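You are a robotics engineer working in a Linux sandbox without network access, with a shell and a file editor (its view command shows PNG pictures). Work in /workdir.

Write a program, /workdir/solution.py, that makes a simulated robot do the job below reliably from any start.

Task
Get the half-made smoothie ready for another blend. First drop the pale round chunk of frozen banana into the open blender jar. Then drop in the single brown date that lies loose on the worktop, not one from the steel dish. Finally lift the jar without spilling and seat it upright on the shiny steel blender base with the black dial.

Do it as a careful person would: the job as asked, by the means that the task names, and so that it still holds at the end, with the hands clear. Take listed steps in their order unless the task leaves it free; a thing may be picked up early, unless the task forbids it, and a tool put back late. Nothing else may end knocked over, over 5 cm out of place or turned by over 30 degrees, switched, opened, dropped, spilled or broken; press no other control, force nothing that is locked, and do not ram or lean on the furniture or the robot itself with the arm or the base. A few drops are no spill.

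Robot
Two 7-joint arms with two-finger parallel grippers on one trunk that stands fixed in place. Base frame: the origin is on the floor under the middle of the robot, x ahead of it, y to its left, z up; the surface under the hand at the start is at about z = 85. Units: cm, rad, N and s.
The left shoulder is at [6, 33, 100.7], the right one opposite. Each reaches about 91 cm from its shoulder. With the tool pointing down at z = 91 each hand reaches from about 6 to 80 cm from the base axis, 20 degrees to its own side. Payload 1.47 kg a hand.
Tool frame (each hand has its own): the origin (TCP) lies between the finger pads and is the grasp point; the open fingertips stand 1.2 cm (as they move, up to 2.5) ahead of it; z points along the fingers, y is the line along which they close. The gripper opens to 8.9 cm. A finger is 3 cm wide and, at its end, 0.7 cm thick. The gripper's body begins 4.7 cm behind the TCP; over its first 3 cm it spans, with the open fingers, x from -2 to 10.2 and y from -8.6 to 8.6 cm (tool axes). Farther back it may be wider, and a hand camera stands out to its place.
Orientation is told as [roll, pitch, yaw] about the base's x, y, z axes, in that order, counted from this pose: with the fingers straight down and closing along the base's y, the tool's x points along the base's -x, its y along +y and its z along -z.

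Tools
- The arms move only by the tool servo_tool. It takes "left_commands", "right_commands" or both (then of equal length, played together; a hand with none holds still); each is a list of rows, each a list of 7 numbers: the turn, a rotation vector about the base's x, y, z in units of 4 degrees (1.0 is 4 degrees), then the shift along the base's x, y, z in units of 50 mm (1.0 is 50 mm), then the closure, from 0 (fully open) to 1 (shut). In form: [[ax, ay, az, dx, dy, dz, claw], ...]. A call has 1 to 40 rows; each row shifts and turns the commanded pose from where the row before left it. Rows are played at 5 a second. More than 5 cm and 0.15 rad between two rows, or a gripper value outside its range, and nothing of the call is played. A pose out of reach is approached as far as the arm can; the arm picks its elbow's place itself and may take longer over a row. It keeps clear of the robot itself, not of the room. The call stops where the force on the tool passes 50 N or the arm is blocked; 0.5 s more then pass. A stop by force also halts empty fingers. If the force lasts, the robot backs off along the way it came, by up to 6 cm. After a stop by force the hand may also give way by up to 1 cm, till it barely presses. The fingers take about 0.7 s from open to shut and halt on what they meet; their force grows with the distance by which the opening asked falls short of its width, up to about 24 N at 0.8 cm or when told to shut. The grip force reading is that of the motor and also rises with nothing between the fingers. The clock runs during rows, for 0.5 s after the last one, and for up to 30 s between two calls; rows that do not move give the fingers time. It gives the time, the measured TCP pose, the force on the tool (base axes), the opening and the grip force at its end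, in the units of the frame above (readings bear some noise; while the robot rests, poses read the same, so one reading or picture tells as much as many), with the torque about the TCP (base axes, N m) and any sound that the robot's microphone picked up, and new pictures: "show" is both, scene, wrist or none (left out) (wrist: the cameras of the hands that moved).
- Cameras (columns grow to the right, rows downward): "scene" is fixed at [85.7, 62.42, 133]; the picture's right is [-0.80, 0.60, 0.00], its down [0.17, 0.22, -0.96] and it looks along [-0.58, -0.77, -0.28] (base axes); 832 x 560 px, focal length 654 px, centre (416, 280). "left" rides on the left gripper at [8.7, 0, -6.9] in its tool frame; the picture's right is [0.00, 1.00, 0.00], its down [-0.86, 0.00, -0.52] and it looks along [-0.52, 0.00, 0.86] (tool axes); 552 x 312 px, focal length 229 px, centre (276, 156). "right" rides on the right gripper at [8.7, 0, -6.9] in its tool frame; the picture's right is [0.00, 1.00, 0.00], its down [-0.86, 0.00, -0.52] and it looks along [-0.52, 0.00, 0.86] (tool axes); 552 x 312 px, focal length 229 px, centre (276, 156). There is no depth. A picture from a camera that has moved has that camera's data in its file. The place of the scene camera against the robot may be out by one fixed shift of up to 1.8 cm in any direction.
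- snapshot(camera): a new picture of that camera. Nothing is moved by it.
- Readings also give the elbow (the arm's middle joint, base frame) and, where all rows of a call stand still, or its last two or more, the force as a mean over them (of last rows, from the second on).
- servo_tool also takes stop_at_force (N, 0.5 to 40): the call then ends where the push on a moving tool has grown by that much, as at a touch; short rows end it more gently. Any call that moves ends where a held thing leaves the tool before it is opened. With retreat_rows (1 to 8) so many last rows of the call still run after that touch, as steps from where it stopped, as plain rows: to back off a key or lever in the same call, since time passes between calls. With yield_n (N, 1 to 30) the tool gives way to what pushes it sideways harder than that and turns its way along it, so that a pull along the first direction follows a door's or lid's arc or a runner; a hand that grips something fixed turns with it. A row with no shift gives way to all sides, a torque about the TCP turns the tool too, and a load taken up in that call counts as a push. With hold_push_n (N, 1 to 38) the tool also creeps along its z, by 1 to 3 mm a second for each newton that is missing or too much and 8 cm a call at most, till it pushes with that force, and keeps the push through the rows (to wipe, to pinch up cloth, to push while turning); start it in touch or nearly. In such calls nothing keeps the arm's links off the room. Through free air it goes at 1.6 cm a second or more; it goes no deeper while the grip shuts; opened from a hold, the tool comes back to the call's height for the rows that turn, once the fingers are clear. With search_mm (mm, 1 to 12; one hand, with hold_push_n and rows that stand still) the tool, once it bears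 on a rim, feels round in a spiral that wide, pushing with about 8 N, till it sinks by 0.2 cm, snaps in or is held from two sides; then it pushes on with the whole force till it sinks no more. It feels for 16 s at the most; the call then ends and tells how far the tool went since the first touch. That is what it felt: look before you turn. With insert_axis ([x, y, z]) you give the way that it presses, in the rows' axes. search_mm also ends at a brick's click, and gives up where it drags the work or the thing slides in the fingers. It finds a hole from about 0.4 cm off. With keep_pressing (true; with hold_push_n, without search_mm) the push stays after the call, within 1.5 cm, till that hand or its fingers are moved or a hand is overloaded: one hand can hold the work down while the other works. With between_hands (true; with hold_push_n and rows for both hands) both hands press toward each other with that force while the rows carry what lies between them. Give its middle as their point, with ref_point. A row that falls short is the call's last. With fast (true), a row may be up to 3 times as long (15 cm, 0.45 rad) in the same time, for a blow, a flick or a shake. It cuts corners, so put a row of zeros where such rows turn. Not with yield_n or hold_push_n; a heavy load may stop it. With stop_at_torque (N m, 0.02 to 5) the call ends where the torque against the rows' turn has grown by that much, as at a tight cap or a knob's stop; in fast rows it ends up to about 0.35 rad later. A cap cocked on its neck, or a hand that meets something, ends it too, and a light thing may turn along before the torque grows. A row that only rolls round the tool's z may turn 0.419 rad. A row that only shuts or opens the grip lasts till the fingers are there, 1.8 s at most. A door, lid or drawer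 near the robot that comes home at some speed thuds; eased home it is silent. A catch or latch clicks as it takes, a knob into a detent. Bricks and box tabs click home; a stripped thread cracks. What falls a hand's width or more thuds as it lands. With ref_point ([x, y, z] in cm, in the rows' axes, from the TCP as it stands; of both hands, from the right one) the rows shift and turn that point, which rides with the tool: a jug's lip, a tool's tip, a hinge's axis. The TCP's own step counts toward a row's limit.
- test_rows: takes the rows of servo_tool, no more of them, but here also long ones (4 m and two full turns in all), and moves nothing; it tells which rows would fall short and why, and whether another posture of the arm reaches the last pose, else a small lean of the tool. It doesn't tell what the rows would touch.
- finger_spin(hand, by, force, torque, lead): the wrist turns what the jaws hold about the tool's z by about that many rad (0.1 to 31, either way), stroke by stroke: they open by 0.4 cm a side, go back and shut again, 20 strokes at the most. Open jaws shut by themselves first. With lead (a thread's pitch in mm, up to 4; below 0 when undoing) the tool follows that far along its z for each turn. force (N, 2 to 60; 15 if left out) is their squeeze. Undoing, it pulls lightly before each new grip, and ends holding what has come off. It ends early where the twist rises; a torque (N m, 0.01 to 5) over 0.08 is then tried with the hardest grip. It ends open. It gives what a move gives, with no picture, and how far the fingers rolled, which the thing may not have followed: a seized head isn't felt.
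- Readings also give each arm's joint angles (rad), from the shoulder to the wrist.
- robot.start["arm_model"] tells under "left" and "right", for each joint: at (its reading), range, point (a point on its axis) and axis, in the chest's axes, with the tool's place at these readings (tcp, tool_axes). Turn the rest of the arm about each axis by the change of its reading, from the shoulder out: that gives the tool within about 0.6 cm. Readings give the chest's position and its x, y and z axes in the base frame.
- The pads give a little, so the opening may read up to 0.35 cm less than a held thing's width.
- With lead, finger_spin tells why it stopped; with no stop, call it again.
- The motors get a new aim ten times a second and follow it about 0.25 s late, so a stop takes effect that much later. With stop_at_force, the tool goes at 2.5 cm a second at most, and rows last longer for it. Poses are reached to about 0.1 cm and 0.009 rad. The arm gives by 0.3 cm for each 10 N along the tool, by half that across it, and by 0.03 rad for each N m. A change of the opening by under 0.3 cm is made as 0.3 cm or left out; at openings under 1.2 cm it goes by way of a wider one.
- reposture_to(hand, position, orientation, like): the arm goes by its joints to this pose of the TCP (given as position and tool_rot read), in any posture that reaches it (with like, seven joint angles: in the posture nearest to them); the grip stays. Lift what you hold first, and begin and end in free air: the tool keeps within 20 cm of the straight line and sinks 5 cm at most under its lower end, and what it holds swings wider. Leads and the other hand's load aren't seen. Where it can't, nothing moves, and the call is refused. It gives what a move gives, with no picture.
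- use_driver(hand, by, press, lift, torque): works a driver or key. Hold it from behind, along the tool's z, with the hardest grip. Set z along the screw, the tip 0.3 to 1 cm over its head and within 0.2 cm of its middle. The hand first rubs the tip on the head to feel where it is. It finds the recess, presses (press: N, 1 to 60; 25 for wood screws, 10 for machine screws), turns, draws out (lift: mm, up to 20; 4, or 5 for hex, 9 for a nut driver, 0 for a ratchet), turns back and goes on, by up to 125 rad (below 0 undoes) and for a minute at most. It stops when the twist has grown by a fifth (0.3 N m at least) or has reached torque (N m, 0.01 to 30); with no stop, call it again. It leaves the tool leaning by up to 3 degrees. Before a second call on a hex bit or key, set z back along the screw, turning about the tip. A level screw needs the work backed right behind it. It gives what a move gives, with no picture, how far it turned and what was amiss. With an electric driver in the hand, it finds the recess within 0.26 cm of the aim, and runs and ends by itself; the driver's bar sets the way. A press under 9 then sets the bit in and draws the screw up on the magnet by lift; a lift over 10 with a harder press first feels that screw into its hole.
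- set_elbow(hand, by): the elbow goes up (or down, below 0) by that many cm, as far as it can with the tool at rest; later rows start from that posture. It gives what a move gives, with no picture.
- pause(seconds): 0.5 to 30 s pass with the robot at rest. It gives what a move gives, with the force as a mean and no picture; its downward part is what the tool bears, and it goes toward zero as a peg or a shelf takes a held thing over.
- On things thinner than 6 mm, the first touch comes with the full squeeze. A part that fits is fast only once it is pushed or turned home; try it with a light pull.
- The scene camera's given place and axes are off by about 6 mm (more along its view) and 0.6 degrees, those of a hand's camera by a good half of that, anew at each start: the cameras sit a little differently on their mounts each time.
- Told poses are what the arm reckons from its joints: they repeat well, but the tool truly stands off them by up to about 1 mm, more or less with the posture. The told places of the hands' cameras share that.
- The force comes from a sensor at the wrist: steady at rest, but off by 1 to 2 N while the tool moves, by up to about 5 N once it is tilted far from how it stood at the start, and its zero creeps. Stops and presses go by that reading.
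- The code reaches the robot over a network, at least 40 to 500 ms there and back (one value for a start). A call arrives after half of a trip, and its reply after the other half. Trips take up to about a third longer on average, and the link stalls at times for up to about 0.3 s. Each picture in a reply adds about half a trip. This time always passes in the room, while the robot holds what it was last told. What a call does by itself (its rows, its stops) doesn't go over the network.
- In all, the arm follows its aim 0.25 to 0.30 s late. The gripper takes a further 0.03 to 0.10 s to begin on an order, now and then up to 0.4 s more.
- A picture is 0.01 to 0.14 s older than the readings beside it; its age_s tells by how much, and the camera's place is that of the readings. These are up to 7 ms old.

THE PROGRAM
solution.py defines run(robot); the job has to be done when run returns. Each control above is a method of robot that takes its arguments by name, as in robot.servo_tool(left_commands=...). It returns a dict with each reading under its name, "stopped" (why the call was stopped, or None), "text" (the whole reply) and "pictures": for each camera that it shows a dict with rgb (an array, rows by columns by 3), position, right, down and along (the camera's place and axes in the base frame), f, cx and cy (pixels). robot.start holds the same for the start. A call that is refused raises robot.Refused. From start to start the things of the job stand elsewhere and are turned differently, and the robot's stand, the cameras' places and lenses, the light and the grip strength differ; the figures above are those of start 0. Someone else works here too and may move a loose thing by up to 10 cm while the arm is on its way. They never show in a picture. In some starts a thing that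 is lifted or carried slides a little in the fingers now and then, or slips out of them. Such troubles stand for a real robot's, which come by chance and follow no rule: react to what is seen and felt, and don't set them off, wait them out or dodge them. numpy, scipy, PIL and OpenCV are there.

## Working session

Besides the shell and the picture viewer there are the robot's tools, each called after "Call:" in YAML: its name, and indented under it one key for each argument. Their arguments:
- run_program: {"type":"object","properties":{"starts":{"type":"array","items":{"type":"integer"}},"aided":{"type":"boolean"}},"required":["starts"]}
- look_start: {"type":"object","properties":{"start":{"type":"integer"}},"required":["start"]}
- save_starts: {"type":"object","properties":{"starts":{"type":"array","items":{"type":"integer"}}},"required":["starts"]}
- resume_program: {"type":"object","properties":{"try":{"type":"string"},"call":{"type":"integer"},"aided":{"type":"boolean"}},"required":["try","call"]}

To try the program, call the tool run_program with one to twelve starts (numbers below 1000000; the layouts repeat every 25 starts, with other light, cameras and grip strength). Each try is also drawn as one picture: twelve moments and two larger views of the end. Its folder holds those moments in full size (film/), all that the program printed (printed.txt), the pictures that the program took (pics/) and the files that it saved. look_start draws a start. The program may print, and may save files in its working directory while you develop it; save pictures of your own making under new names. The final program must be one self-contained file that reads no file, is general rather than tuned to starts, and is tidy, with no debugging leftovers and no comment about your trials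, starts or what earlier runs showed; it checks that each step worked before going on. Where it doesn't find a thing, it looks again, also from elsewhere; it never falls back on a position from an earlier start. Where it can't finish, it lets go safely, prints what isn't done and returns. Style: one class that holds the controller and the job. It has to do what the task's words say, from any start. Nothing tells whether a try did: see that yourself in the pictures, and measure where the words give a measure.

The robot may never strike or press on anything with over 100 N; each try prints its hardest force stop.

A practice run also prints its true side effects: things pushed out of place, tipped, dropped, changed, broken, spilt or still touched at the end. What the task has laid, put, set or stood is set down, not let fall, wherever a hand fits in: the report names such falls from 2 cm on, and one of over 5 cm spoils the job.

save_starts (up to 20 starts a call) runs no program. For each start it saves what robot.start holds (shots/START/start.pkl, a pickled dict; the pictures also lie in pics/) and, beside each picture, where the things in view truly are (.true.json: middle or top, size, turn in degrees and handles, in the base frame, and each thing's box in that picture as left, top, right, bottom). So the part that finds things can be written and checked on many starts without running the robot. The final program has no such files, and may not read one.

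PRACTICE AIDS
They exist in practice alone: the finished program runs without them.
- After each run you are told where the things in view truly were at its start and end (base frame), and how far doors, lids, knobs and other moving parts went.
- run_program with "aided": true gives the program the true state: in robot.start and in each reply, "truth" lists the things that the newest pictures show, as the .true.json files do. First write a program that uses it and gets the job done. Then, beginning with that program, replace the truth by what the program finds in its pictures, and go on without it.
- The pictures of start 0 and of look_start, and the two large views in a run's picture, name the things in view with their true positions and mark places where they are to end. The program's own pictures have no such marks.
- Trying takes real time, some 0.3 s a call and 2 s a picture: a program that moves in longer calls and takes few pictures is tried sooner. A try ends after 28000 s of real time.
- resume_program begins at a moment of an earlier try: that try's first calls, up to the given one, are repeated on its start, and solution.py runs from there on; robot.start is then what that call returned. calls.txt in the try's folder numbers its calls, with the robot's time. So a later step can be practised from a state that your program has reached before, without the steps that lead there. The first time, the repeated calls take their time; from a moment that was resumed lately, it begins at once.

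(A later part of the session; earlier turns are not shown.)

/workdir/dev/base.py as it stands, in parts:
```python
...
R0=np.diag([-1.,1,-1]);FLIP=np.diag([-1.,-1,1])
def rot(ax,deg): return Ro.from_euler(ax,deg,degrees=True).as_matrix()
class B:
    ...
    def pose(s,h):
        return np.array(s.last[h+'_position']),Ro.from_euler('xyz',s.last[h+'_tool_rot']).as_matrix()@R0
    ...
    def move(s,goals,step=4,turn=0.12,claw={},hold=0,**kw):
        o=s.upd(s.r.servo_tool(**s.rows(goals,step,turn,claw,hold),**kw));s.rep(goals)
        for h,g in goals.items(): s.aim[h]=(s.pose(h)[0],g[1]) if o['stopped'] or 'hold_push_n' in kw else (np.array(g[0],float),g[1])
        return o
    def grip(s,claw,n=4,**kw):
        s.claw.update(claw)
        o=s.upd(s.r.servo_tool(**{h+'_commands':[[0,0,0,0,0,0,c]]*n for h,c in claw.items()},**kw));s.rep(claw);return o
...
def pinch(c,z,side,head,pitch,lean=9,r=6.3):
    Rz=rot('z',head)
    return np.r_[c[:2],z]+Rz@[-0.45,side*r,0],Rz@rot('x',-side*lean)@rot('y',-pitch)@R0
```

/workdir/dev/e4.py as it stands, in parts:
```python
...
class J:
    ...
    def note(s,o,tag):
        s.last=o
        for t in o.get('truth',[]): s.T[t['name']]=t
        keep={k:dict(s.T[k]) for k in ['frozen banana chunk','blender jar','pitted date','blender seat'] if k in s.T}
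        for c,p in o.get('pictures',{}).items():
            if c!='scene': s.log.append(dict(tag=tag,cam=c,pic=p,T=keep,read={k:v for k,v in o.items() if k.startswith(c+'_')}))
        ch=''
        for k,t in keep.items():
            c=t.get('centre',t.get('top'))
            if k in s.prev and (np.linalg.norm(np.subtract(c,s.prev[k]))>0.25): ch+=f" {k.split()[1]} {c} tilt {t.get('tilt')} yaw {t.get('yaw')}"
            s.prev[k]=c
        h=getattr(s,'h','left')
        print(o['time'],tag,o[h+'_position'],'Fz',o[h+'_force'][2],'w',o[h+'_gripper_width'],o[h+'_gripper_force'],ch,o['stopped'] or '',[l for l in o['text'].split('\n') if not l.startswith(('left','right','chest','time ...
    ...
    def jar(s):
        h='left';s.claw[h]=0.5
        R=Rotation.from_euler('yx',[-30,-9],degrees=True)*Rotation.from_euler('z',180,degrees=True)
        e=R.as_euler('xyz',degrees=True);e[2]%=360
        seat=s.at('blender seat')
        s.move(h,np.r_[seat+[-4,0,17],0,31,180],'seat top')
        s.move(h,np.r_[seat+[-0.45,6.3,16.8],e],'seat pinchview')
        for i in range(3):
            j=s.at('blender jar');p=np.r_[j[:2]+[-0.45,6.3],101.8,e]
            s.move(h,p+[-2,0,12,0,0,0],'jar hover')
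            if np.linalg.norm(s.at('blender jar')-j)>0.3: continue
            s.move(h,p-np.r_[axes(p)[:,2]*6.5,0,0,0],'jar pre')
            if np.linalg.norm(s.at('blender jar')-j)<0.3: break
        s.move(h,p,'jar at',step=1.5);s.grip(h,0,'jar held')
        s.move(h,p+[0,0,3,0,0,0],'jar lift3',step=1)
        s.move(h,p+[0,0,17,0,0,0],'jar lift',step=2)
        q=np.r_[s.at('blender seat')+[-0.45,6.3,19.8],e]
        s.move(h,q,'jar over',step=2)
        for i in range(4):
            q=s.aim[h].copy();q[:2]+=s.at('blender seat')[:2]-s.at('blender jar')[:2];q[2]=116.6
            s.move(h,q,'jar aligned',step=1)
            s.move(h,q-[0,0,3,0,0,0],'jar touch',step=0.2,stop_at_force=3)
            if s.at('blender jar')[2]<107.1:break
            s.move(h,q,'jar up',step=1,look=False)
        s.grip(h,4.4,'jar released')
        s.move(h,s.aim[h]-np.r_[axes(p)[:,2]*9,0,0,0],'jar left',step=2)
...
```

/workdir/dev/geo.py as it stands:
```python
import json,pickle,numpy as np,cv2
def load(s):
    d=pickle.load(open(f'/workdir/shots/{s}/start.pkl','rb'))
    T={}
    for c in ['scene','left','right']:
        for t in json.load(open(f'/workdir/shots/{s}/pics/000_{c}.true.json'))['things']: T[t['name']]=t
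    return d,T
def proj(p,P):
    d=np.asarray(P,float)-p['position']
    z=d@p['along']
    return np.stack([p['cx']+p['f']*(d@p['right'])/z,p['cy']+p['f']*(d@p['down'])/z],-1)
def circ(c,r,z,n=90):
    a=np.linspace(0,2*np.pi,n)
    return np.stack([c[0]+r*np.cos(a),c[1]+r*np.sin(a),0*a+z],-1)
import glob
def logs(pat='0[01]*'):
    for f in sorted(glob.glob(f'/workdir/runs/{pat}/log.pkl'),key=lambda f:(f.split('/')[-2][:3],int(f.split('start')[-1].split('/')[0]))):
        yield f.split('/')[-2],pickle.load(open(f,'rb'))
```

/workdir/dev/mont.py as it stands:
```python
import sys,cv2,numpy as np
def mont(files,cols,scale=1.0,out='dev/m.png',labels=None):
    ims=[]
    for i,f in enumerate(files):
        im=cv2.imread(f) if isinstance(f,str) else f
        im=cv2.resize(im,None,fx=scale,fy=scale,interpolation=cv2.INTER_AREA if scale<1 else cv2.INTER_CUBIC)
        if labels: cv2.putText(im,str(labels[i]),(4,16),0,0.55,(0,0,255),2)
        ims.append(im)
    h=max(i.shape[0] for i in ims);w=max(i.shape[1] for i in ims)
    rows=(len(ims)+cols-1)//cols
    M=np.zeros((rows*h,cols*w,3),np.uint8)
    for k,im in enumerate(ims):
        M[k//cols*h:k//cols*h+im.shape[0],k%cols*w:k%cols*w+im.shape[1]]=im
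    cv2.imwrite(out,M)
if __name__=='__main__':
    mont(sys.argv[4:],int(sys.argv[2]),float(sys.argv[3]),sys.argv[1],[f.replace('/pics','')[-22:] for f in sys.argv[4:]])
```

View /workdir/dev/m.png

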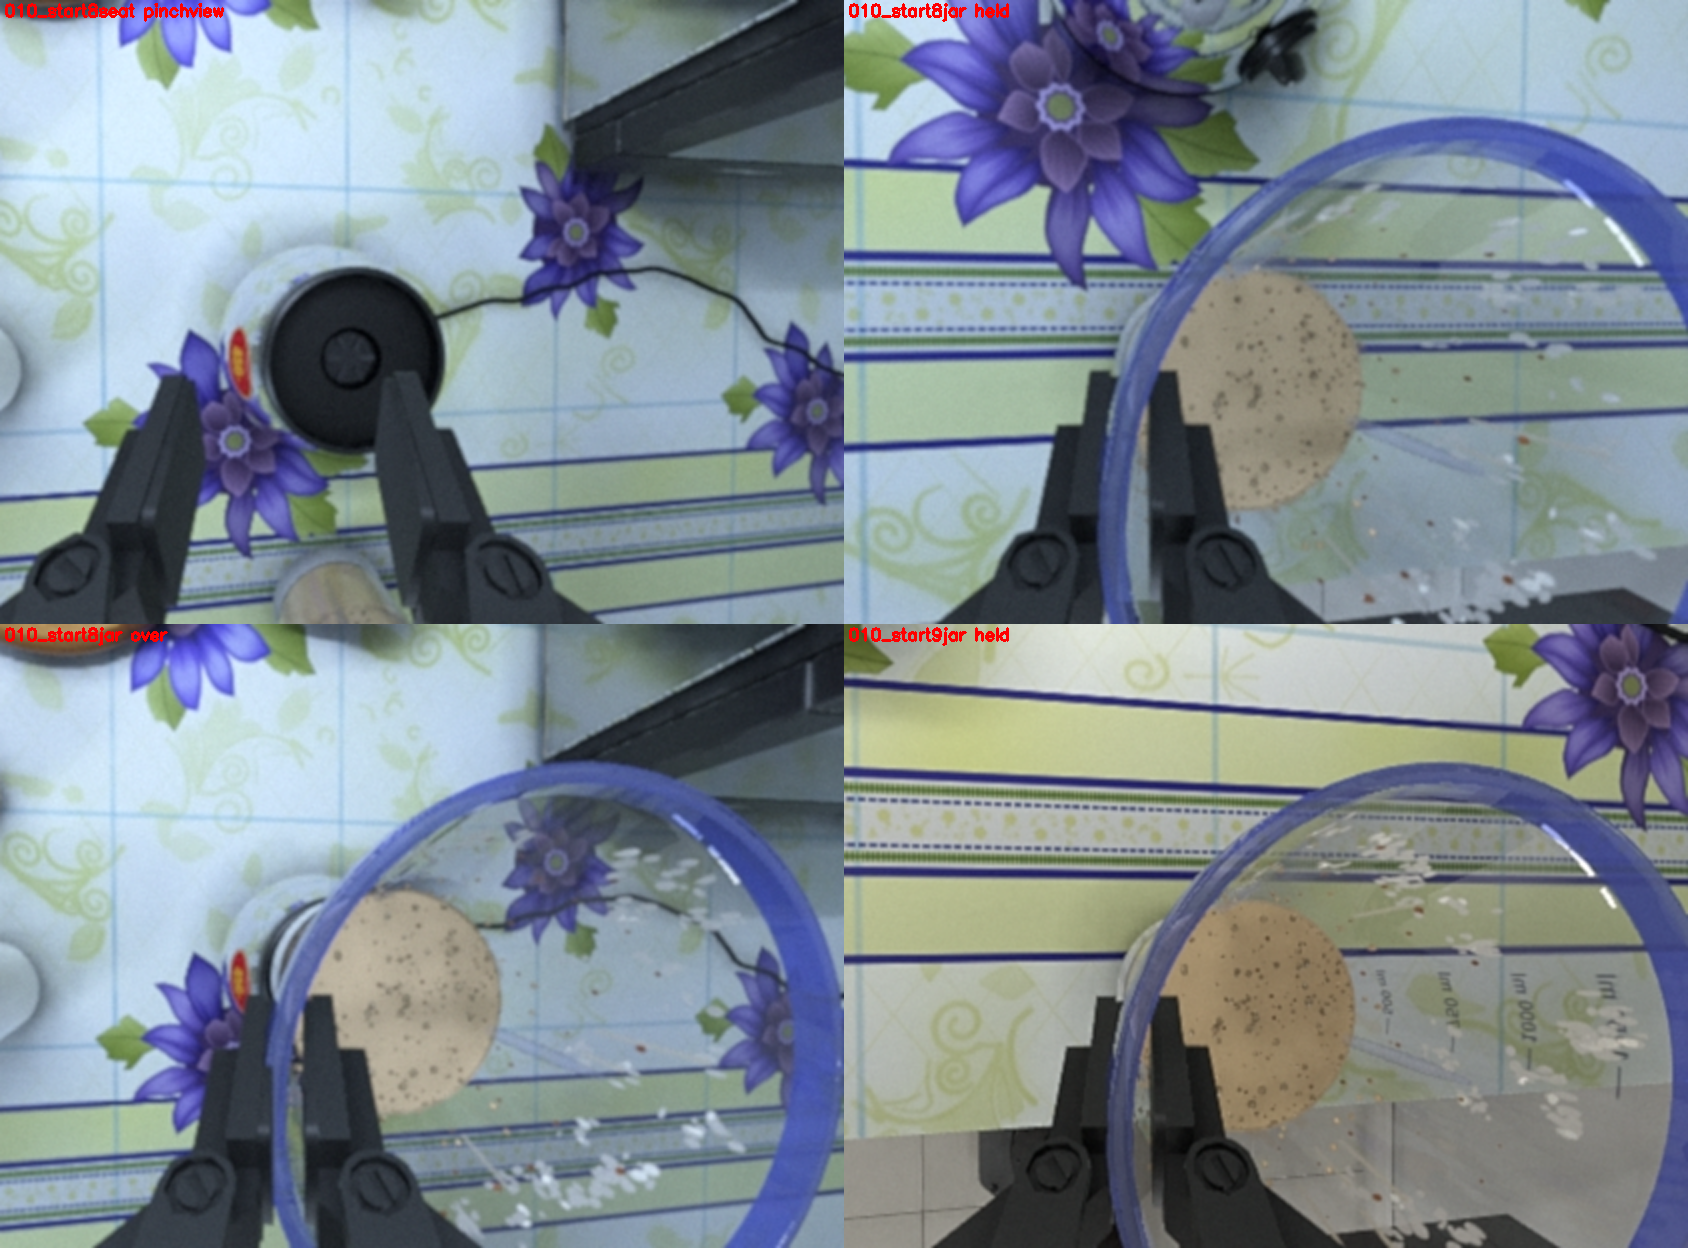

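```bash
cd /workdir/dev; cat > vis.py <<'E'
import cv2
import numpy as np
from scipy import ndimage
from scipy.optimize import least_squares
from scipy.spatial.transform import Rotation

TABLE = 85.0
UP = np.array([0.0, 0.0, 1.0])
# circles as (radius, height over the foot)
BAND_OUT = [(7.0, 18.8), (7.0, 18.0)]
BAND_IN = [(6.65, 18.8), (6.65, 18.0)]
SMOOTHIE = [(5.1, 8.5)]
COLLAR = [(5.5, 1.4)]

def project(view, points):
    d = (np.asarray(points) - view['position']) @ view['axes']
    return view['centre'] + view['f'] * d[..., :2] / np.maximum(d[..., 2:], 1e-3)

def rays(view, pixels):
    d = (pixels - view['centre']) / view['f']
    return np.concatenate([d, np.ones_like(d[..., :1])], -1) @ view['axes'].T

def sample(image, pixels):
    p = pixels.astype(np.float32)
    return cv2.remap(image, p[..., 0], p[..., 1], cv2.INTER_LINEAR, borderValue=(np.nan,) * 4)

def make_view(pic, width):
    rgb = pic['rgb'].astype(np.float32)
    unclipped = rgb[::3, ::3].reshape(-1, 3)
    unclipped = unclipped[unclipped.max(1) < 252]
    level = unclipped[:, 1] * unclipped[:, 2]
    white = np.median(unclipped[level >= np.percentile(level, 75)], axis=0)
    rgb = rgb / white
    view = dict(position=np.array(pic['position']), axes=np.array([pic['right'], pic['down'], pic['along']]).T,
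                f=pic['f'], centre=np.array([pic['cx'] - 0.5, pic['cy'] - 0.5]))
    mount = dict(view, position=np.array([8.7, 0, -6.9]), axes=np.array([[0, 1, 0], [-0.856, 0, -0.517], [-0.517, 0, 0.856]]).T)
    tip = np.interp(width, [0, 3.2, 4.5, 6, 8.9], [2.5, 2.46, 2.35, 2.09, 1.2])
    hidden = np.zeros(rgb.shape[:2], np.uint8)
    for side in (1, -1):
        for reach, (near, far), thick in ((1.9, (-0.4, 3.0), 1.5), (2.0, (2.5, 4.0), 2.2), (2.0, (4.0, 6.5), 4.0)):
            box = [(x, side * (width / 2 + y), tip - z) for x in (-reach, reach) for y in (-0.3, thick) for z in (near, far)]
            cv2.fillConvexPoly(hidden, cv2.convexHull(project(mount, box).astype(np.int32)), 1)
    view['raw'] = rgb.copy()
    rgb[hidden > 0] = np.nan
    view['rgb'] = rgb
    return view

def blue(rgb):
    return rgb[..., 2] - (rgb[..., 0] + rgb[..., 1]) / 2
def tan(rgb):
    return np.minimum(rgb[..., 0] - rgb[..., 1], 0.4 * (rgb[..., 0] - rgb[..., 2]))
def dark(rgb):
    return -rgb.mean(-1)

def outside(view, pixels, foot, axis, circles, merge):
    d = rays(view, pixels)
    gaps = []
    for radius, height in circles:
        centre = foot + height * axis - view['position']
        depth = (centre @ axis) / (d @ axis)
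        gaps.append((np.linalg.norm(d * depth[..., None] - centre, axis=-1) - radius) * view['f'] / depth)
    return merge(gaps, axis=0)

def edge_points(view, image, foot, axis, circles, merge, reach, floor):
    """image falls outward"""
    a = np.linspace(0, 2 * np.pi, 120, endpoint=False)
    e1 = np.cross([0, 1, 0], axis); e1 /= np.linalg.norm(e1)
    out = np.outer(np.cos(a), e1) + np.outer(np.sin(a), np.cross(axis, e1))
    radius, height = circles[0]
    ring = foot + height * axis + radius * out
    p = project(view, ring)
    t = np.roll(p, 1, 0) - np.roll(p, -1, 0)
    n = t[:, ::-1] * [1, -1] / np.linalg.norm(t, axis=1, keepdims=True)
    n *= np.sign(np.sum(n * (project(view, ring + 0.1 * out) - p), axis=1, keepdims=True))
    for _ in range(2):
        p = p - n * outside(view, p, foot, axis, circles, merge)[:, None]
    steps = np.arange(-reach - 2, reach + 2.01, 0.5)
    lines = p[:, None] + steps[None, :, None] * n[:, None]
    along = n[:, None, ::-1] * [1, -1]
    profile = np.mean([sample(image, lines + k * along) for k in (-1.5, 0, 1.5)], axis=0)
    drop = np.nan_to_num(-ndimage.gaussian_filter1d(profile, 1.6, axis=1, order=1, truncate=2.6), nan=-1)
    k = np.argmax(drop[:, 4:-4], axis=1) + 4
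    left, peak, right = (drop[np.arange(len(k)), k + i] for i in (-1, 0, 1))
    good = (peak > floor) & (np.minimum(left, right) > 0) & (peak >= np.maximum(left, right))
    offset = steps[k] + 0.25 * (right - left) / np.maximum(2 * peak - left - right, 1e-9)
    return (p + offset[:, None] * n)[good]
E
cat > cal.py <<'E'
from geo import *
from vis import *
import vis
np.set_printoptions(precision=3,suppress=True,linewidth=170)
runs=[]
for n,L in logs():
    obs=[]
    for e in L:
        if e['cam']!='left':continue
        v=make_view(e['pic'],e['read']['left_gripper_width']);T=e['T'];tag=e['tag']
        F=[]
        if tag in('frozen banana chunk overjar','frozen banana chunk after','jar hover','jar pre','jar at'):
            foot=np.array(T['blender jar']['centre'])-[0,0,9.4]
            F=[('out',blue(v['rgb']),BAND_OUT,np.min,0.012),('in',-blue(v['rgb']),BAND_IN,np.max,0.012)]
            if tag.startswith('jar'):F.append(('sm',tan(v['rgb']),SMOOTHIE,np.min,0.004))
        if tag.startswith('seat'):
            foot=np.array(T['blender seat']['top']);F=[('co',dark(v['rgb']),COLLAR,np.min,0.015)]
        for k,img,C,m,fl in F:
            ft=foot.copy()
            for reach in (9,4,2):
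                p=edge_points(v,img,ft,UP,C,m,reach,fl)
                ft=least_squares(lambda x:outside(v,p,x,UP,C,m),ft,loss='cauchy',f_scale=0.7).x
            r=outside(v,p,ft,UP,C,m)
            obs.append((k,{a:v[a] for a in('position','axes','f','centre')},p[np.abs(r)<1],foot,tag))
    runs.append((n,obs))
pickle.dump(runs,open('obs.pkl','wb'))
def circles(g): return {'out':([(g[0],18.8),(g[1],g[2])],np.min),'in':([(g[3],18.8),(g[4],g[2])],np.max),'sm':([(g[5],g[6])],np.min),'co':([(g[7],1.4)],np.min)}
def res(x,show=False):
    C=circles(x);out=[]
    for i,(n,obs) in enumerate(runs):
        E=x[8+8*i:16+8*i];R=Rotation.from_rotvec(E[3:6]).as_matrix()
        for k,v,p,foot,tag in obs:
            w=dict(v,position=v['position']+v['axes']@E[:3],axes=v['axes']@R)
            r=outside(w,p,foot+(np.r_[E[6:8],0] if k!='co' else 0),UP,*C[k]);out.append(r)
            if show and i<2:print(n,tag,k,len(p),round(r.mean(),2),round(r.std(),2))
        out+= [E[:3]/0.3,E[3:6]/0.006,E[6:8]/0.03]
    return np.concatenate(out)
x=np.r_[7,7,18,6.65,6.65,5.1,8.5,5.5,np.zeros(8*len(runs))]
r=least_squares(res,x,loss='soft_l1',x_scale='jac',max_nfev=25);print(r.x[:8]);print(r.x[8:].reshape(-1,8)*[1,1,1,57.3,57.3,57.3,1,1]);print(res(r.x,True).std())
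E
time python3 cal.py
```

```text
[ 7.116  7.106 18.084  6.665  6.704  5.024  8.293  5.334]
[[-0.018 -0.096  0.162 -0.067  0.206  0.624 -0.    -0.079]
 [-0.28  -0.174 -0.594 -0.181  0.264  0.688  0.021  0.005]
 [ 0.18   0.05   0.331 -0.011  0.07  -0.146  0.009 -0.104]
 [ 0.076  0.362 -0.248  0.167 -0.273  0.499 -0.02  -0.149]
 [ 0.21   0.198 -0.621  0.247  0.195  0.814 -0.074 -0.044]
 [ 0.312  0.135  0.303  0.199  0.067 -0.403  0.017 -0.025]
 [ 0.541 -0.136  0.103 -0.603 -0.468  1.247 -0.038 -0.089]
 [ 0.29   0.01   0.859  0.181 -0.298  0.471  0.031 -0.072]
 [ 0.165 -0.109 -0.016  0.3   -0.095  0.7    0.01  -0.037]
 [ 0.017  0.121 -0.552  0.126  0.148 -0.163  0.023 -0.075]
 [ 0.092 -0.068  0.128  0.121 -0.343  1.093 -0.056 -0.096]
 [ 0.099  0.084 -0.272  0.286  0.124 -0.101 -0.074 -0.068]
 [-0.031 -0.272  0.161  0.162  0.194  0.316 -0.056 -0.066]
 [ 0.179 -0.314 -0.135  0.511 -0.254 -0.384 -0.082 -0.14 ]
 [ 0.177  0.329 -0.341  0.187 -0.102  0.074 -0.022 -0.109]
 [ 0.198 -0.181  0.393  0.018  0.105 -0.118 -0.026  0.022]]
009_start1 frozen banana chunk overjar out 81 -0.19 0.4
009_start1 frozen banana chunk overjar in 47 -0.27 0.47
009_start1 frozen banana chunk after out 90 -0.15 0.26
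009_start1 frozen banana chunk after in 93 -0.45 0.31
009_start1 seat top co 94 -0.09 0.29
009_start1 seat pinchview co 71 0.42 1.01
009_start1 jar hover out 93 0.05 0.39
009_start1 jar hover in 90 0.05 0.37
009_start1 jar hover sm 83 -0.17 0.47
009_start1 jar pre out 88 0.13 0.3
009_start1 jar pre in 92 -0.08 0.27
009_start1 jar pre sm 81 -0.08 0.7
009_start1 jar at out 37 0.11 0.4
009_start1 jar at in 54 -0.01 0.5
009_start1 jar at sm 47 0.12 0.42
009_start2 frozen banana chunk overjar out 74 -0.24 0.34
009_start2 frozen banana chunk overjar in 62 -0.18 0.37
009_start2 frozen banana chunk after out 88 -0.11 0.28
009_start2 frozen banana chunk after in 88 -0.5 0.33
009_start2 seat top co 96 -0.04 0.22
009_start2 seat pinchview co 68 0.4 0.73
009_start2 jar hover out 91 0.01 0.26
009_start2 jar hover in 94 0.02 0.3
009_start2 jar hover sm 47 2.0 2.53
009_start2 jar pre out 90 -0.1 0.27
009_start2 jar pre in 91 -0.3 0.34
009_start2 jar pre sm 69 -0.18 0.52
009_start2 jar at out 45 0.42 0.47
009_start2 jar at in 76 0.12 0.41
009_start2 jar at sm 46 0.05 0.58
0.6157094131210863
real	0m32.666s
user	0m36.609s
sys	0m0.409s
```

```bash
cd /workdir/dev; sed -i 's/^BAND_OUT.*/BAND_OUT = [(7.11, 18.8), (7.11, 18.08)]/; s/^BAND_IN.*/BAND_IN = [(6.67, 18.8), (6.70, 18.08)]/; s/^SMOOTHIE.*/SMOOTHIE = [(5.02, 8.3)]/; s/^COLLAR.*/COLLAR = [(5.33, 1.4), (5.33, -0.5)]/' vis.py
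python3 - <<'E'
s=open('cal.py').read()
s=s.replace("'sm':([(g[5],g[6])],np.min),'co':([(g[7],1.4)],np.min)","'sm':([(g[5],g[6])],np.min),'co':([(g[7],1.4),(g[8],g[9])],np.min)")
s=s.replace("E=x[8+8*i:16+8*i]","E=x[10+9*i:19+9*i];C=circles(x+np.eye(len(x))[6]*E[8])").replace("E[6:8]/0.03]","E[6:8]/0.03,E[8:]/0.3]")
s=s.replace("np.r_[7,7,18,6.65,6.65,5.1,8.5,5.5,np.zeros(8*len(runs))]","np.r_[7.1,7.1,18.08,6.67,6.7,5.02,8.3,5.33,5.33,-0.5,np.zeros(9*len(runs))]")
s=s.replace("print(r.x[:8]);print(r.x[8:].reshape(-1,8)*[1,1,1,57.3,57.3,57.3,1,1]);print(res(r.x,True).std())","print(r.x[:10]);X=r.x[10:].reshape(-1,9)*[1,1,1,57.3,57.3,57.3,1,1,1];print(X.mean(0),X.std(0));print(res(r.x).std())")
open('cal.py','w').write(s)
E
python3 cal.py
cat >> vis.py <<'E'

def fit_seat(view, seat, weight=1.0):
    seat = np.array(seat, float); z0 = seat[2]
    image = dark(view['rgb'])
    for reach in (10, 4, 2):
        p = edge_points(view, image, seat, UP, COLLAR, np.min, reach, 0.015)
        seat = least_squares(lambda x: np.r_[outside(view, p, x, UP, COLLAR, np.min), (x[2] - z0) * weight], seat, loss='cauchy', f_scale=0.5).x
    return seat, np.sum(np.abs(outside(view, p, seat, UP, COLLAR, np.min)) < 0.8)

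def fit_jar(view, foot, axis, level, free_level, reaches=(14, 7, 3, 2)):
    b = blue(view['rgb']); t = tan(view['rgb'])
    def unpack(x):
        a = np.r_[x[3:5], 1]; a /= np.linalg.norm(a)
        return x[:3] - 18.8 * a, a, [(b, BAND_OUT, np.min, 0.012), (-b, BAND_IN, np.max, 0.012), (t, [(SMOOTHIE[0][0], x[5])], np.min, 0.003)]
    x0 = np.r_[foot + 18.8 * axis, axis[:2] / axis[2], level]; x = x0
    for reach in reaches:
        f, a, parts = unpack(x)
        P = [edge_points(view, im, f, a, C, m, reach, fl) for im, C, m, fl in parts]
        def res(x):
            f, a, parts = unpack(x)
            return np.concatenate([outside(view, p, f, a, C, m) for p, (_, C, m, _) in zip(P, parts)] + [(x - x0) * [0.2, 0.2, 0.2, 3, 3, 2 if free_level else 0]+[0,0,0,0,0,0]])
        if free_level: x = least_squares(res, x, loss='cauchy', f_scale=max(0.6, reach / 5)).x
        else: x = np.r_[least_squares(lambda y: res(np.r_[y, level]), x[:5], loss='cauchy', f_scale=max(0.6, reach / 5)).x, level]
    f, a, parts = unpack(x)
    return f, a, x[5], [int(np.sum(np.abs(outside(view, p, f, a, C, m)) < 1)) for p, (_, C, m, _) in zip(P, parts)]
E
cat > ev1.py <<'E'
from geo import *
from vis import *
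np.set_printoptions(precision=2,suppress=True,linewidth=170)
def tool(e): return np.array(e['read']['left_position']),Rotation.from_euler('xyz',e['read']['left_tool_rot']).as_matrix()
for n,L in logs():
    o=n[4:];k=0
    for e in L:
        if e['cam']!='left':continue
        tag=e['tag'];T=e['T']
        if not tag.startswith(('jar','seat')):continue
        v=make_view(e['pic'],e['read']['left_gripper_width']);p,R=tool(e)
        if tag=='seat pinchview': seat,c=fit_seat(v,T['blender seat']['top'])
        if tag=='jar held':
            f,a,lev,c=fit_jar(v,np.array(T['blender jar']['centre'])-[0,0,9.4],UP,8.3,False);a0=a
            o+=f' a0 {np.degrees(a[:2])} lev {lev:.2f} dz {f[2]-85:.2f} {seat[2]-97.4:.2f}'
            fl,al=R.T@(f-p),R.T@a
        if tag in('jar lift3','jar lift','jar over','jar aligned','jar touch'):
            f,a,_,c=fit_jar(v,p+R@fl,R@al,lev,False);fl,al=R.T@(f-p),R.T@a
            if tag in('jar aligned','jar touch') and k<2:
                k+=1
                tr=np.array(T['blender jar']['centre'])-T['blender seat']['top']
                o+=f" | err {(f+9.4*(a-a0+UP)-seat)-tr} tilt {np.degrees(a-a0)[:2]}/{T['blender jar']['tilt']}"
                if k==2: o+=f' foot {(f-seat)} {c}'
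    print(o)
E
python3 ev1.py
```

```text
[ 7.116  7.104 18.082  6.664  6.707  5.022  8.295  5.319  5.44  -0.808]
[ 0.119 -0.002 -0.022  0.114 -0.025  0.249 -0.012 -0.055 -0.   ] [0.172 0.192 0.397 0.236 0.231 0.507 0.036 0.036 0.044]
0.5684820132714387
start1 a0 [ 0.07 -0.17] lev 8.30 dz 0.16 0.10 | err [-0.09 -0.26  0.1 ] tilt [ 0.01 -0.91]/1 | err [-0.04 -0.2   0.09] tilt [ 0.   -0.57]/0 foot [-0.04 -0.1   0.09] [40, 49, 53]
start2 a0 [-0.41 -0.33] lev 8.30 dz -0.58 -0.55 | err [ 0.08 -0.04  0.03] tilt [-0.15 -0.75]/1 | err [ 0.05 -0.16 -0.01] tilt [ 0.03 -0.06]/0 foot [ 0.05 -0.15 -0.01] [42, 50, 49]
start3 a0 [-0.17 -0.09] lev 8.30 dz 0.30 0.26 | err [ 0.01 -0.28  0.01] tilt [ 0.18 -0.38]/1 | err [ 0.03 -0.14  0.16] tilt [-0.25 -0.53]/1 foot [ 0.07 -0.06  0.16] [38, 46, 54]
start4 a0 [-0.25  0.35] lev 8.30 dz -0.19 -0.35 | err [ 0.1  -0.07  0.18] tilt [ 0.22 -0.88]/0 | err [ 0.17 -0.14  0.12] tilt [ 0.4 -0.3]/0 foot [ 0.1  -0.09  0.12] [38, 51, 54]
start5 a0 [ 0.22 -0.47] lev 8.30 dz -0.65 -0.66 | err [ 0.03 -0.17 -0.04] tilt [ 0.09 -0.  ]/0 | err [ 0.03 -0.2  -0.01] tilt [-0.13  0.25]/0 foot [ 0.05 -0.24 -0.01] [55, 50, 56]
start6 a0 [-0.02 -0.25] lev 8.30 dz 0.29 0.17 | err [-0.02 -0.22  0.06] tilt [ 0.29 -0.11]/0 | err [-0.   -0.16  0.07] tilt [ 0.26 -0.05]/0 foot [-0.04 -0.05  0.07] [38, 45, 54]
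start7 a0 [-0.54  0.35] lev 8.30 dz 0.10 0.01 | err [-0.05 -0.37 -0.02] tilt [-2.11 -0.56]/3 | err [ 0.01 -0.32  0.01] tilt [-2.13 -0.7 ]/3 foot [ 0.36 -0.2   1.32] [56, 52, 52]
start8 a0 [-0.18  0.47] lev 8.30 dz 0.87 0.73 | err [ 0.01 -0.17  0.14] tilt [-1.47 -0.53]/2 | err [ 0.02 -0.12  0.15] tilt [-1.51 -0.24]/2 foot [ 0.27 -0.18  1.46] [52, 48, 49]
start9 a0 [ 0.31 -0.19] lev 8.30 dz 0.01 -0.09 | err [-0.01 -0.38  0.07] tilt [-0.02 -0.12]/1 | err [-0.04 -0.34  0.12] tilt [-0.04 -0.01]/0 foot [-0.13 -0.34  0.12] [38, 44, 49]
start10 a0 [ 0.01 -0.06] lev 8.30 dz -0.55 -0.56 | err [ 0.08 -0.25 -0.05] tilt [ 0.69 -0.18]/1 | err [ 0.02 -0.07  0.05] tilt [ 0.51 -0.41]/1 foot [-0.06 -0.1   0.05] [58, 49, 57]
start11 a0 [0.08 0.32] lev 8.30 dz 0.17 0.16 | err [ 0.07 -0.05  0.01] tilt [ 0.41 -0.45]/0 | err [ 0.03 -0.07  0.04] tilt [ 0.21 -0.28]/0 foot [ 0.1  -0.03  0.04] [37, 43, 53]
start12 a0 [-0.11 -0.23] lev 8.30 dz -0.24 -0.42 | err [0.04 0.07 0.23] tilt [ 0.11 -0.62]/0 | err [ 0.11 -0.1   0.14] tilt [ 0.4  -0.06]/0 foot [0.04 0.01 0.14] [42, 47, 53]
start13 a0 [-0.3  -0.39] lev 8.30 dz 0.19 0.18 | err [-0.05 -0.22 -0.01] tilt [-0.17 -0.22]/1 | err [ 0.04 -0.15  0.07] tilt [-0.34  0.07]/1 foot [-0.   -0.26  0.07] [35, 39, 44]
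start14 a0 [0.25 0.04] lev 8.30 dz -0.06 -0.02 | err [-0.03 -0.26 -0.08] tilt [-0.14 -0.23]/1 | err [ 0.01 -0.19  0.01] tilt [-0.12 -0.15]/0 foot [ 0.03 -0.16  0.01] [52, 46, 53]
start15 a0 [-0.29 -0.41] lev 8.30 dz -0.26 -0.42 | err [-0.02  0.06  0.15] tilt [-0.14 -0.34]/1 | err [-0.   -0.02  0.16] tilt [ 0.25 -0.2 ]/0 foot [-0.04  0.01  0.16] [45, 48, 57]
start16 a0 [-0.24 -0.2 ] lev 8.30 dz 0.37 0.36 | err [ 0.   -0.29 -0.  ] tilt [ 0.39 -2.12]/2 | err [-0.06 -0.37 -0.01] tilt [ 0.33 -1.89]/2 foot [-0.02 -0.06  1.29] [38, 37, 49]
```

```bash
cd /workdir/dev; sed -i 's/^COLLAR.*/COLLAR = [(5.32, 1.4), (5.44, -0.8)]/' vis.py
cat > ev2.py <<'E'
from geo import *
from vis import *
np.set_printoptions(precision=2,suppress=True,linewidth=170)
def tool(e): return np.array(e['read']['left_position']),Rotation.from_euler('xyz',e['read']['left_tool_rot']).as_matrix()
A=[]
for n,L in logs():
    row={}
    for e in L:
        if e['cam']!='left':continue
        tag=e['tag'];T=e['T']
        if not tag.startswith(('jar','seat')):continue
        v=make_view(e['pic'],e['read']['left_gripper_width']);p,R=tool(e)
        if tag.startswith('seat'): row[tag]=fit_seat(v,T['blender seat']['top'])[0]-T['blender seat']['top']
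        if tag in('jar hover','jar pre','jar at','jar held','jar released') and abs(T['blender jar']['tilt'])<1:
            c=np.array(T['blender jar']['centre'])
            f,a,lev,_=fit_jar(v,c-[0,0,9.4],UP,8.3,False);row[tag]=f-c+[0,0,9.4]
            if tag=='jar held':row['rim held']=f+18.8*a-c-[0,0,9.4]
    A.append(row)
for k in A[0]:
    D=np.array([r[k]-r['seat top'] for r in A if k in r]);print(k,len(D),D.mean(0),D.std(0))
print(np.mean([r['seat top'] for r in A],0),np.std([r['seat top'] for r in A],0))
E
python3 ev2.py
```

```text
seat top 16 [0. 0. 0.] [0. 0. 0.]
seat pinchview 16 [-0.03 -0.03 -0.14] [0.09 0.15 0.19]
jar hover 16 [ 0.04 -0.09 -0.03] [0.08 0.08 0.11]
jar pre 16 [ 0.02 -0.02 -0.04] [0.07 0.08 0.11]
jar at 16 [ 0.06 -0.04 -0.01] [0.05 0.08 0.11]
jar held 15 [ 0.06 -0.03 -0.  ] [0.05 0.08 0.11]
rim held 15 [ 0.04 -0.05 -0.  ] [0.08 0.11 0.11]
jar released 15 [0.06 0.03 0.03] [0.05 0.11 0.1 ]
[-0.07  0.1   0.01] [0.23 0.15 0.42]
```

```bash
cd /workdir
cat > dev/e5.py <<'E'
def run(robot):
    F=open('log.txt','w');b=B(robot);b.quiet=True
    b.move({'right':(np.array([35,-40,120]),rot('z',-20)@R0)})
    b.move({'left':(np.array([45,25,120]),rot('z',100)@R0)})
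    for pitch,z,lean,tx in [(30,101.8,9,0),(30,101.2,9,0),(20,101.8,9,0),(20,101.0,9,0),(25,101.3,9,0),(25,101.3,12,0),(25,101.3,6,0),(25,101.3,9,-0.6),(25,101.3,9,0.6),(30,102.6,9,0),(38,102.2,9,0),(10,101.3,9,0)]:
        c=np.array(b.T['blender jar']['centre'])
        p,R=pinch(c,z,1,0,pitch,lean,6.3+(z-101.8)*0.16);R=R@FLIP;p[0]+=tx+0.45-0.9*np.sin(np.radians(pitch))
        b.move({'left':(p+[-3,0,12],R)},claw={'left':0.5})
        b.move({'left':(p-R[:,2]*7,R)})
        o=b.move({'left':(p,R)},step=1.5);fa=o['left_force']
        def meas(o,fl=None,al=None):
            q,Q=b.pose('left');v=make_view(o['pictures']['left'],0.7)
            f,a,_,n=fit_jar(v,c-[0,0,9.4] if fl is None else q+Q@fl,UP if fl is None else Q@al,8.3,False)
            return Q.T@(f-q),Q.T@a
        o=b.grip({'left':1},show='wrist');f0,a0=meas(o);c1=np.array(b.T['blender jar']['centre'])
        s=f"p{pitch} z{z} l{lean} tx{tx} Fz {fa[2]} w {o['left_gripper_width']} g {o['left_gripper_force']} moved {(c1-c)[:2]}"
        fl,al=f0,a0
        for k,d in enumerate([[0,0,15],[8,-15,15],[0,0,15]]):
            o=b.move({'left':(p+d,R)},step=2,**({'show':'wrist'} if k!=1 else {}))
            if k!=1:
                fl,al=meas(o,fl,al);s+=f" | rim {R@(fl+18.8*al-f0-18.8*a0)} tilt {np.degrees(R@(al-a0))[:2]}"
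        print(s,file=F,flush=True)
        b.move({'left':(p+[0,0,3],R)},step=2);b.move({'left':(p-[0,0,0.2],R)},step=0.3,stop_at_force=5);b.grip({'left':0.5})
        b.move({'left':(b.pose('left')[0]-R[:,2]*7,R)},show='wrist')
E
cat dev/vis.py dev/base.py dev/e5.py > solution.py
```

```text
(no output)
```

Call:
run_program:
  starts: [16,8]
  aided: true

```text
start 16: the program ran to its end; ended at 259 s after 134 calls; force stops 0; side effects: none; picture: runs/011_start16/film.png
truly, at the start (base frame, cm): frozen banana chunk middle [47.5, 21.6, 86.2], turned 156.0 degrees; blender jar middle [43.3, 2.5, 94.4], turned 83.0 degrees; pitted date middle [41.6, -41.0, 85.8], turned 49.0 degrees; blender seat top [68.8, 6.9, 97.4], turned -90.0 degrees
truly, at the end (base frame, cm): frozen banana chunk middle [47.5, 21.6, 86.2], turned 156.0 degrees; blender jar middle [43.2, 2.3, 94.4], turned 77.0 degrees; pitted date middle [41.6, -41.0, 85.8], turned 49.0 degrees; blender seat top [68.8, 6.9, 97.4], turned -90.0 degrees; blender speed dial middle [61.7, 2.1, 89.0], turned to 0.0 degrees (shut 0.0, open 100.0); blender drive coupling middle [68.8, 6.9, 96.8], turned to 0.0 degrees (shut 0.0, open 360.0); blender base middle [68.8, 6.9, 91.9], turned -90.0 degrees; plastic milk jug middle [66.1, 35.5, 92.5], turned 120.0 degrees
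truly, parts that move: blender drive coupling turns from 0 (shut) to 360 (open) degrees: 0 at the start, 0 to 0 on the way, 0 at the end; blender speed dial turns from 0 (shut) to 100 (open) degrees: 0 at the start, 0 to 0 on the way, 0 at the end

start 8: the program ran to its end; ended at 296 s after 134 calls; force stops 0; side effects: none; picture: runs/011_start8/film.png
truly, at the start (base frame, cm): frozen banana chunk middle [36.7, 24.6, 86.2], turned 87.0 degrees; blender jar middle [46.2, 10.5, 94.4], turned -113.0 degrees; pitted date middle [55.2, -24.4, 85.8], turned -147.0 degrees; blender seat top [68.8, 11.9, 97.4], turned -90.0 degrees; blender speed dial middle [61.7, 7.1, 89.0], turned to 0.0 degrees (shut 0.0, open 100.0)
truly, at the end (base frame, cm): frozen banana chunk middle [36.7, 24.6, 86.2], turned 87.0 degrees; blender jar middle [47.2, 17.6, 94.4], turned -117.0 degrees; pitted date middle [55.2, -24.4, 85.8], turned -147.0 degrees; blender seat top [68.8, 11.9, 97.4], turned -90.0 degrees; blender drive coupling middle [68.8, 11.9, 96.8], turned to 0.0 degrees (shut 0.0, open 360.0); plastic milk jug middle [66.1, 40.5, 92.5], turned 120.0 degrees; blender speed dial middle [61.7, 7.1, 89.0], turned to 0.0 degrees (shut 0.0, open 100.0); blender base middle [68.8, 11.9, 91.9], turned -90.0 degrees; tall glass middle [83.0, 40.5, 91.8], turned -90.0 degrees
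truly, parts that move: blender speed dial turns from 0 (shut) to 100 (open) degrees: 0 at the start, 0 to 0 on the way, 0 at the end; blender drive coupling turns from 0 (shut) to 360 (open) degrees: 0 at the start, 0 to 0 on the way, 0 at the end
```

```bash
cd /workdir; cat runs/011_start16/log.txt; echo; cat runs/011_start8/log.txt
```

```text
p30 z101.8 l9 tx0 Fz 0.2 w 0.68 g 21.5 moved [-0.1  0. ] | rim [-0.02 -0.1  -0.22] tilt [ 0.2  -1.27] | rim [ 0.04 -0.17 -0.27] tilt [ 0.64 -0.97]
p30 z101.2 l9 tx0 Fz 0.4 w 0.65 g 21.5 moved [-0.1  0. ] | rim [-0.05 -0.01 -0.04] tilt [-0.66 -0.39] | rim [-0.03 -0.07 -0.07] tilt [ 0.25 -0.39]
p20 z101.8 l9 tx0 Fz 0.0 w 0.59 g 21.7 moved [ 0.  -0.1] | rim [ 0.   -0.05 -0.05] tilt [ 0.75 -0.13] | rim [-0.02 -0.08 -0.09] tilt [ 0.84 -0.06]
p20 z101.0 l9 tx0 Fz 0.3 w 0.59 g 21.4 moved [ 0.  -0.1] | rim [ 0.01 -0.06 -0.08] tilt [ 0.02 -0.19] | rim [-0.01 -0.05 -0.05] tilt [ 0.27 -0.1 ]
p25 z101.3 l9 tx0 Fz 0.7 w 0.65 g 21.9 moved [ 0.  -0.1] | rim [ 0.11 -0.17 -0.01] tilt [ 0.98 -0.6 ] | rim [ 0.16 -0.29 -0.14] tilt [ 1.86 -0.1 ]
p25 z101.3 l12 tx0 Fz 0.4 w 0.71 g 21.8 moved [-0.1 -0.3] | rim [ 0.11 -0.03  0.16] tilt [0.42 0.41] | rim [ 0.26 -0.47 -0.08] tilt [2.08 0.96]
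p25 z101.3 l6 tx0 Fz 0.5 w 0.71 g 21.9 moved [ 0.  -0.1] | rim [-0.08 -0.07 -0.22] tilt [ 0.04 -1.37] | rim [-0.11  0.04 -0.1 ] tilt [-0.12 -1.58]
p25 z101.3 l9 tx-0.6 Fz 0.4 w 0.68 g 21.7 moved [-0.5 -0.1] | rim [ 0.19 -0.41 -0.18] tilt [ 2.2  -0.36] | rim [ 0.21 -0.49 -0.29] tilt [ 1.78 -0.33]
p25 z101.3 l9 tx0.6 Fz 0.6 w 0.65 g 22.4 moved [ 0.5 -0.1] | rim [ 0.14 -0.4  -0.11] tilt [ 2.15 -0.6 ] | rim [ 0.13 -0.31 -0.05] tilt [ 1.38 -1.12]
p30 z102.6 l9 tx0 Fz 0.4 w 0.68 g 21.6 moved [0. 0.] | rim [ 0.   -0.02 -0.06] tilt [ 0.03 -0.25] | rim [ 0.03 -0.07 -0.13] tilt [ 0.17 -0.14]
p38 z102.2 l9 tx0 Fz 0.2 w 0.71 g 22.2 moved [0. 0.] | rim [ 0.02  0.01 -0.06] tilt [ 0.23 -0.64] | rim [ 0.14 -0.13 -0.3 ] tilt [0.61 0.17]
p10 z101.3 l9 tx0 Fz 0.4 w 0.56 g 20.8 moved [ 0.  -0.1] | rim [ 0.    0.08 -0.02] tilt [-0.63  0.28] | rim [0.16 0.68 0.68] tilt [-1.3   0.14]

p30 z101.8 l9 tx0 Fz 0.2 w 0.68 g 27.7 moved [-0.1  0.1] | rim [-0.03 -0.14 -0.45] tilt [-0.75 -1.26] | rim [-0.17  0.08 -0.25] tilt [-1.42 -1.67]
p30 z101.2 l9 tx0 Fz 0.0 w 0.64 g 27.7 moved [-0.1  0. ] | rim [-0.02  0.06 -0.02] tilt [-0.35 -0.2 ] | rim [ 0.05 -0.15 -0.53] tilt [-0.28  0.21]
p20 z101.8 l9 tx0 Fz -0.2 w 0.6 g 28.0 moved [0. 0.] | rim [-0.51  1.31  0.71] tilt [-4.84  5.08] | rim [-0.57  1.07  0.67] tilt [-5.41  3.63]
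p20 z101.0 l9 tx0 Fz -0.2 w 0.64 g 28.3 moved [-0.1  0. ] | rim [-0.05  0.04  0.05] tilt [ 0.11 -0.52] | rim [-0.09  0.09 -0.15] tilt [-0.75 -0.87]
p25 z101.3 l9 tx0 Fz 0.2 w 0.68 g 28.0 moved [-0.1 -0.1] | rim [-0.03 -0.   -0.04] tilt [0.22 0.02] | rim [-0.01 -0.2  -0.5 ] tilt [-0.73  0.83]
p25 z101.3 l12 tx0 Fz 0.1 w 0.68 g 27.9 moved [-0.1 -0.1] | rim [ 0.15 -0.35 -0.14] tilt [1.14 0.05] | rim [ 0.03 -0.24 -0.55] tilt [ 0.15 -0.4 ]
p25 z101.3 l6 tx0 Fz 0.2 w 0.72 g 28.0 moved [0.1 0. ] | rim [-0.22  0.47  1.05] tilt [-1.47 -3.24] | rim [-0.15  0.24  0.31] tilt [-1.36 -1.69]
p25 z101.3 l9 tx-0.6 Fz 0.2 w 0.68 g 27.4 moved [-0.5 -0.1] | rim [-0.06 -0.08 -0.01] tilt [ 0.14 -0.37] | rim [-0.07  0.07  0.09] tilt [ 0.2  -0.93]
p25 z101.3 l9 tx0.6 Fz 0.3 w 0.68 g 27.7 moved [ 0.3 -0.1] | rim [0.1  0.52 1.24] tilt [-2.09 -4.26] | rim [0.12 0.44 1.16] tilt [-2.12 -4.11]
p30 z102.6 l9 tx0 Fz 0.2 w 0.68 g 27.7 moved [-0.1  0. ] | rim [-0.03 -0.09 -0.31] tilt [-0.14 -1.24] | rim [ 0.02 -0.26 -0.49] tilt [ 0.07 -0.6 ]
p38 z102.2 l9 tx0 Fz -0.1 w 0.68 g 28.0 moved [-0.1  0. ] | rim [-0.03  0.03 -0.05] tilt [-0.2  -0.03] | rim [ 0.15 -0.31 -1.37] tilt [-0.5   0.91]
p10 z101.3 l9 tx0 Fz 0.0 w 0.52 g 27.1 moved [ 0.  -0.1] | rim [-0.03  0.   -0.02] tilt [ 0.34 -0.15] | rim [-0.03  0.01  0.13] tilt [0.49 0.77]
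```

```bash
cd /workdir; r=runs/011_start8; ls $r/pics/*_left.png | wc -l; python3 dev/mont.py dev/m.png 4 0.6 $(ls $r/pics/*_left.png | tail -16); cd dev; cat > a.py <<'E'
from geo import *
from vis import *
fs=sorted(glob.glob('/workdir/runs/011_start8/pics/*_left.json'))
print([json.load(open(f))['position'][:2] for f in fs[1::4]])
E
python3 a.py
```

```text
49
[[49.89, 18.55], [49.83, 18.57], [51.7, 18.52], [51.31, 24.59], [50.56, 24.61], [51.23, 24.98], [51.3, 23.76], [50.7, 25.01], [51.75, 24.94], [50.98, 25.39], [49.42, 25.69], [54.38, 25.09]]
```

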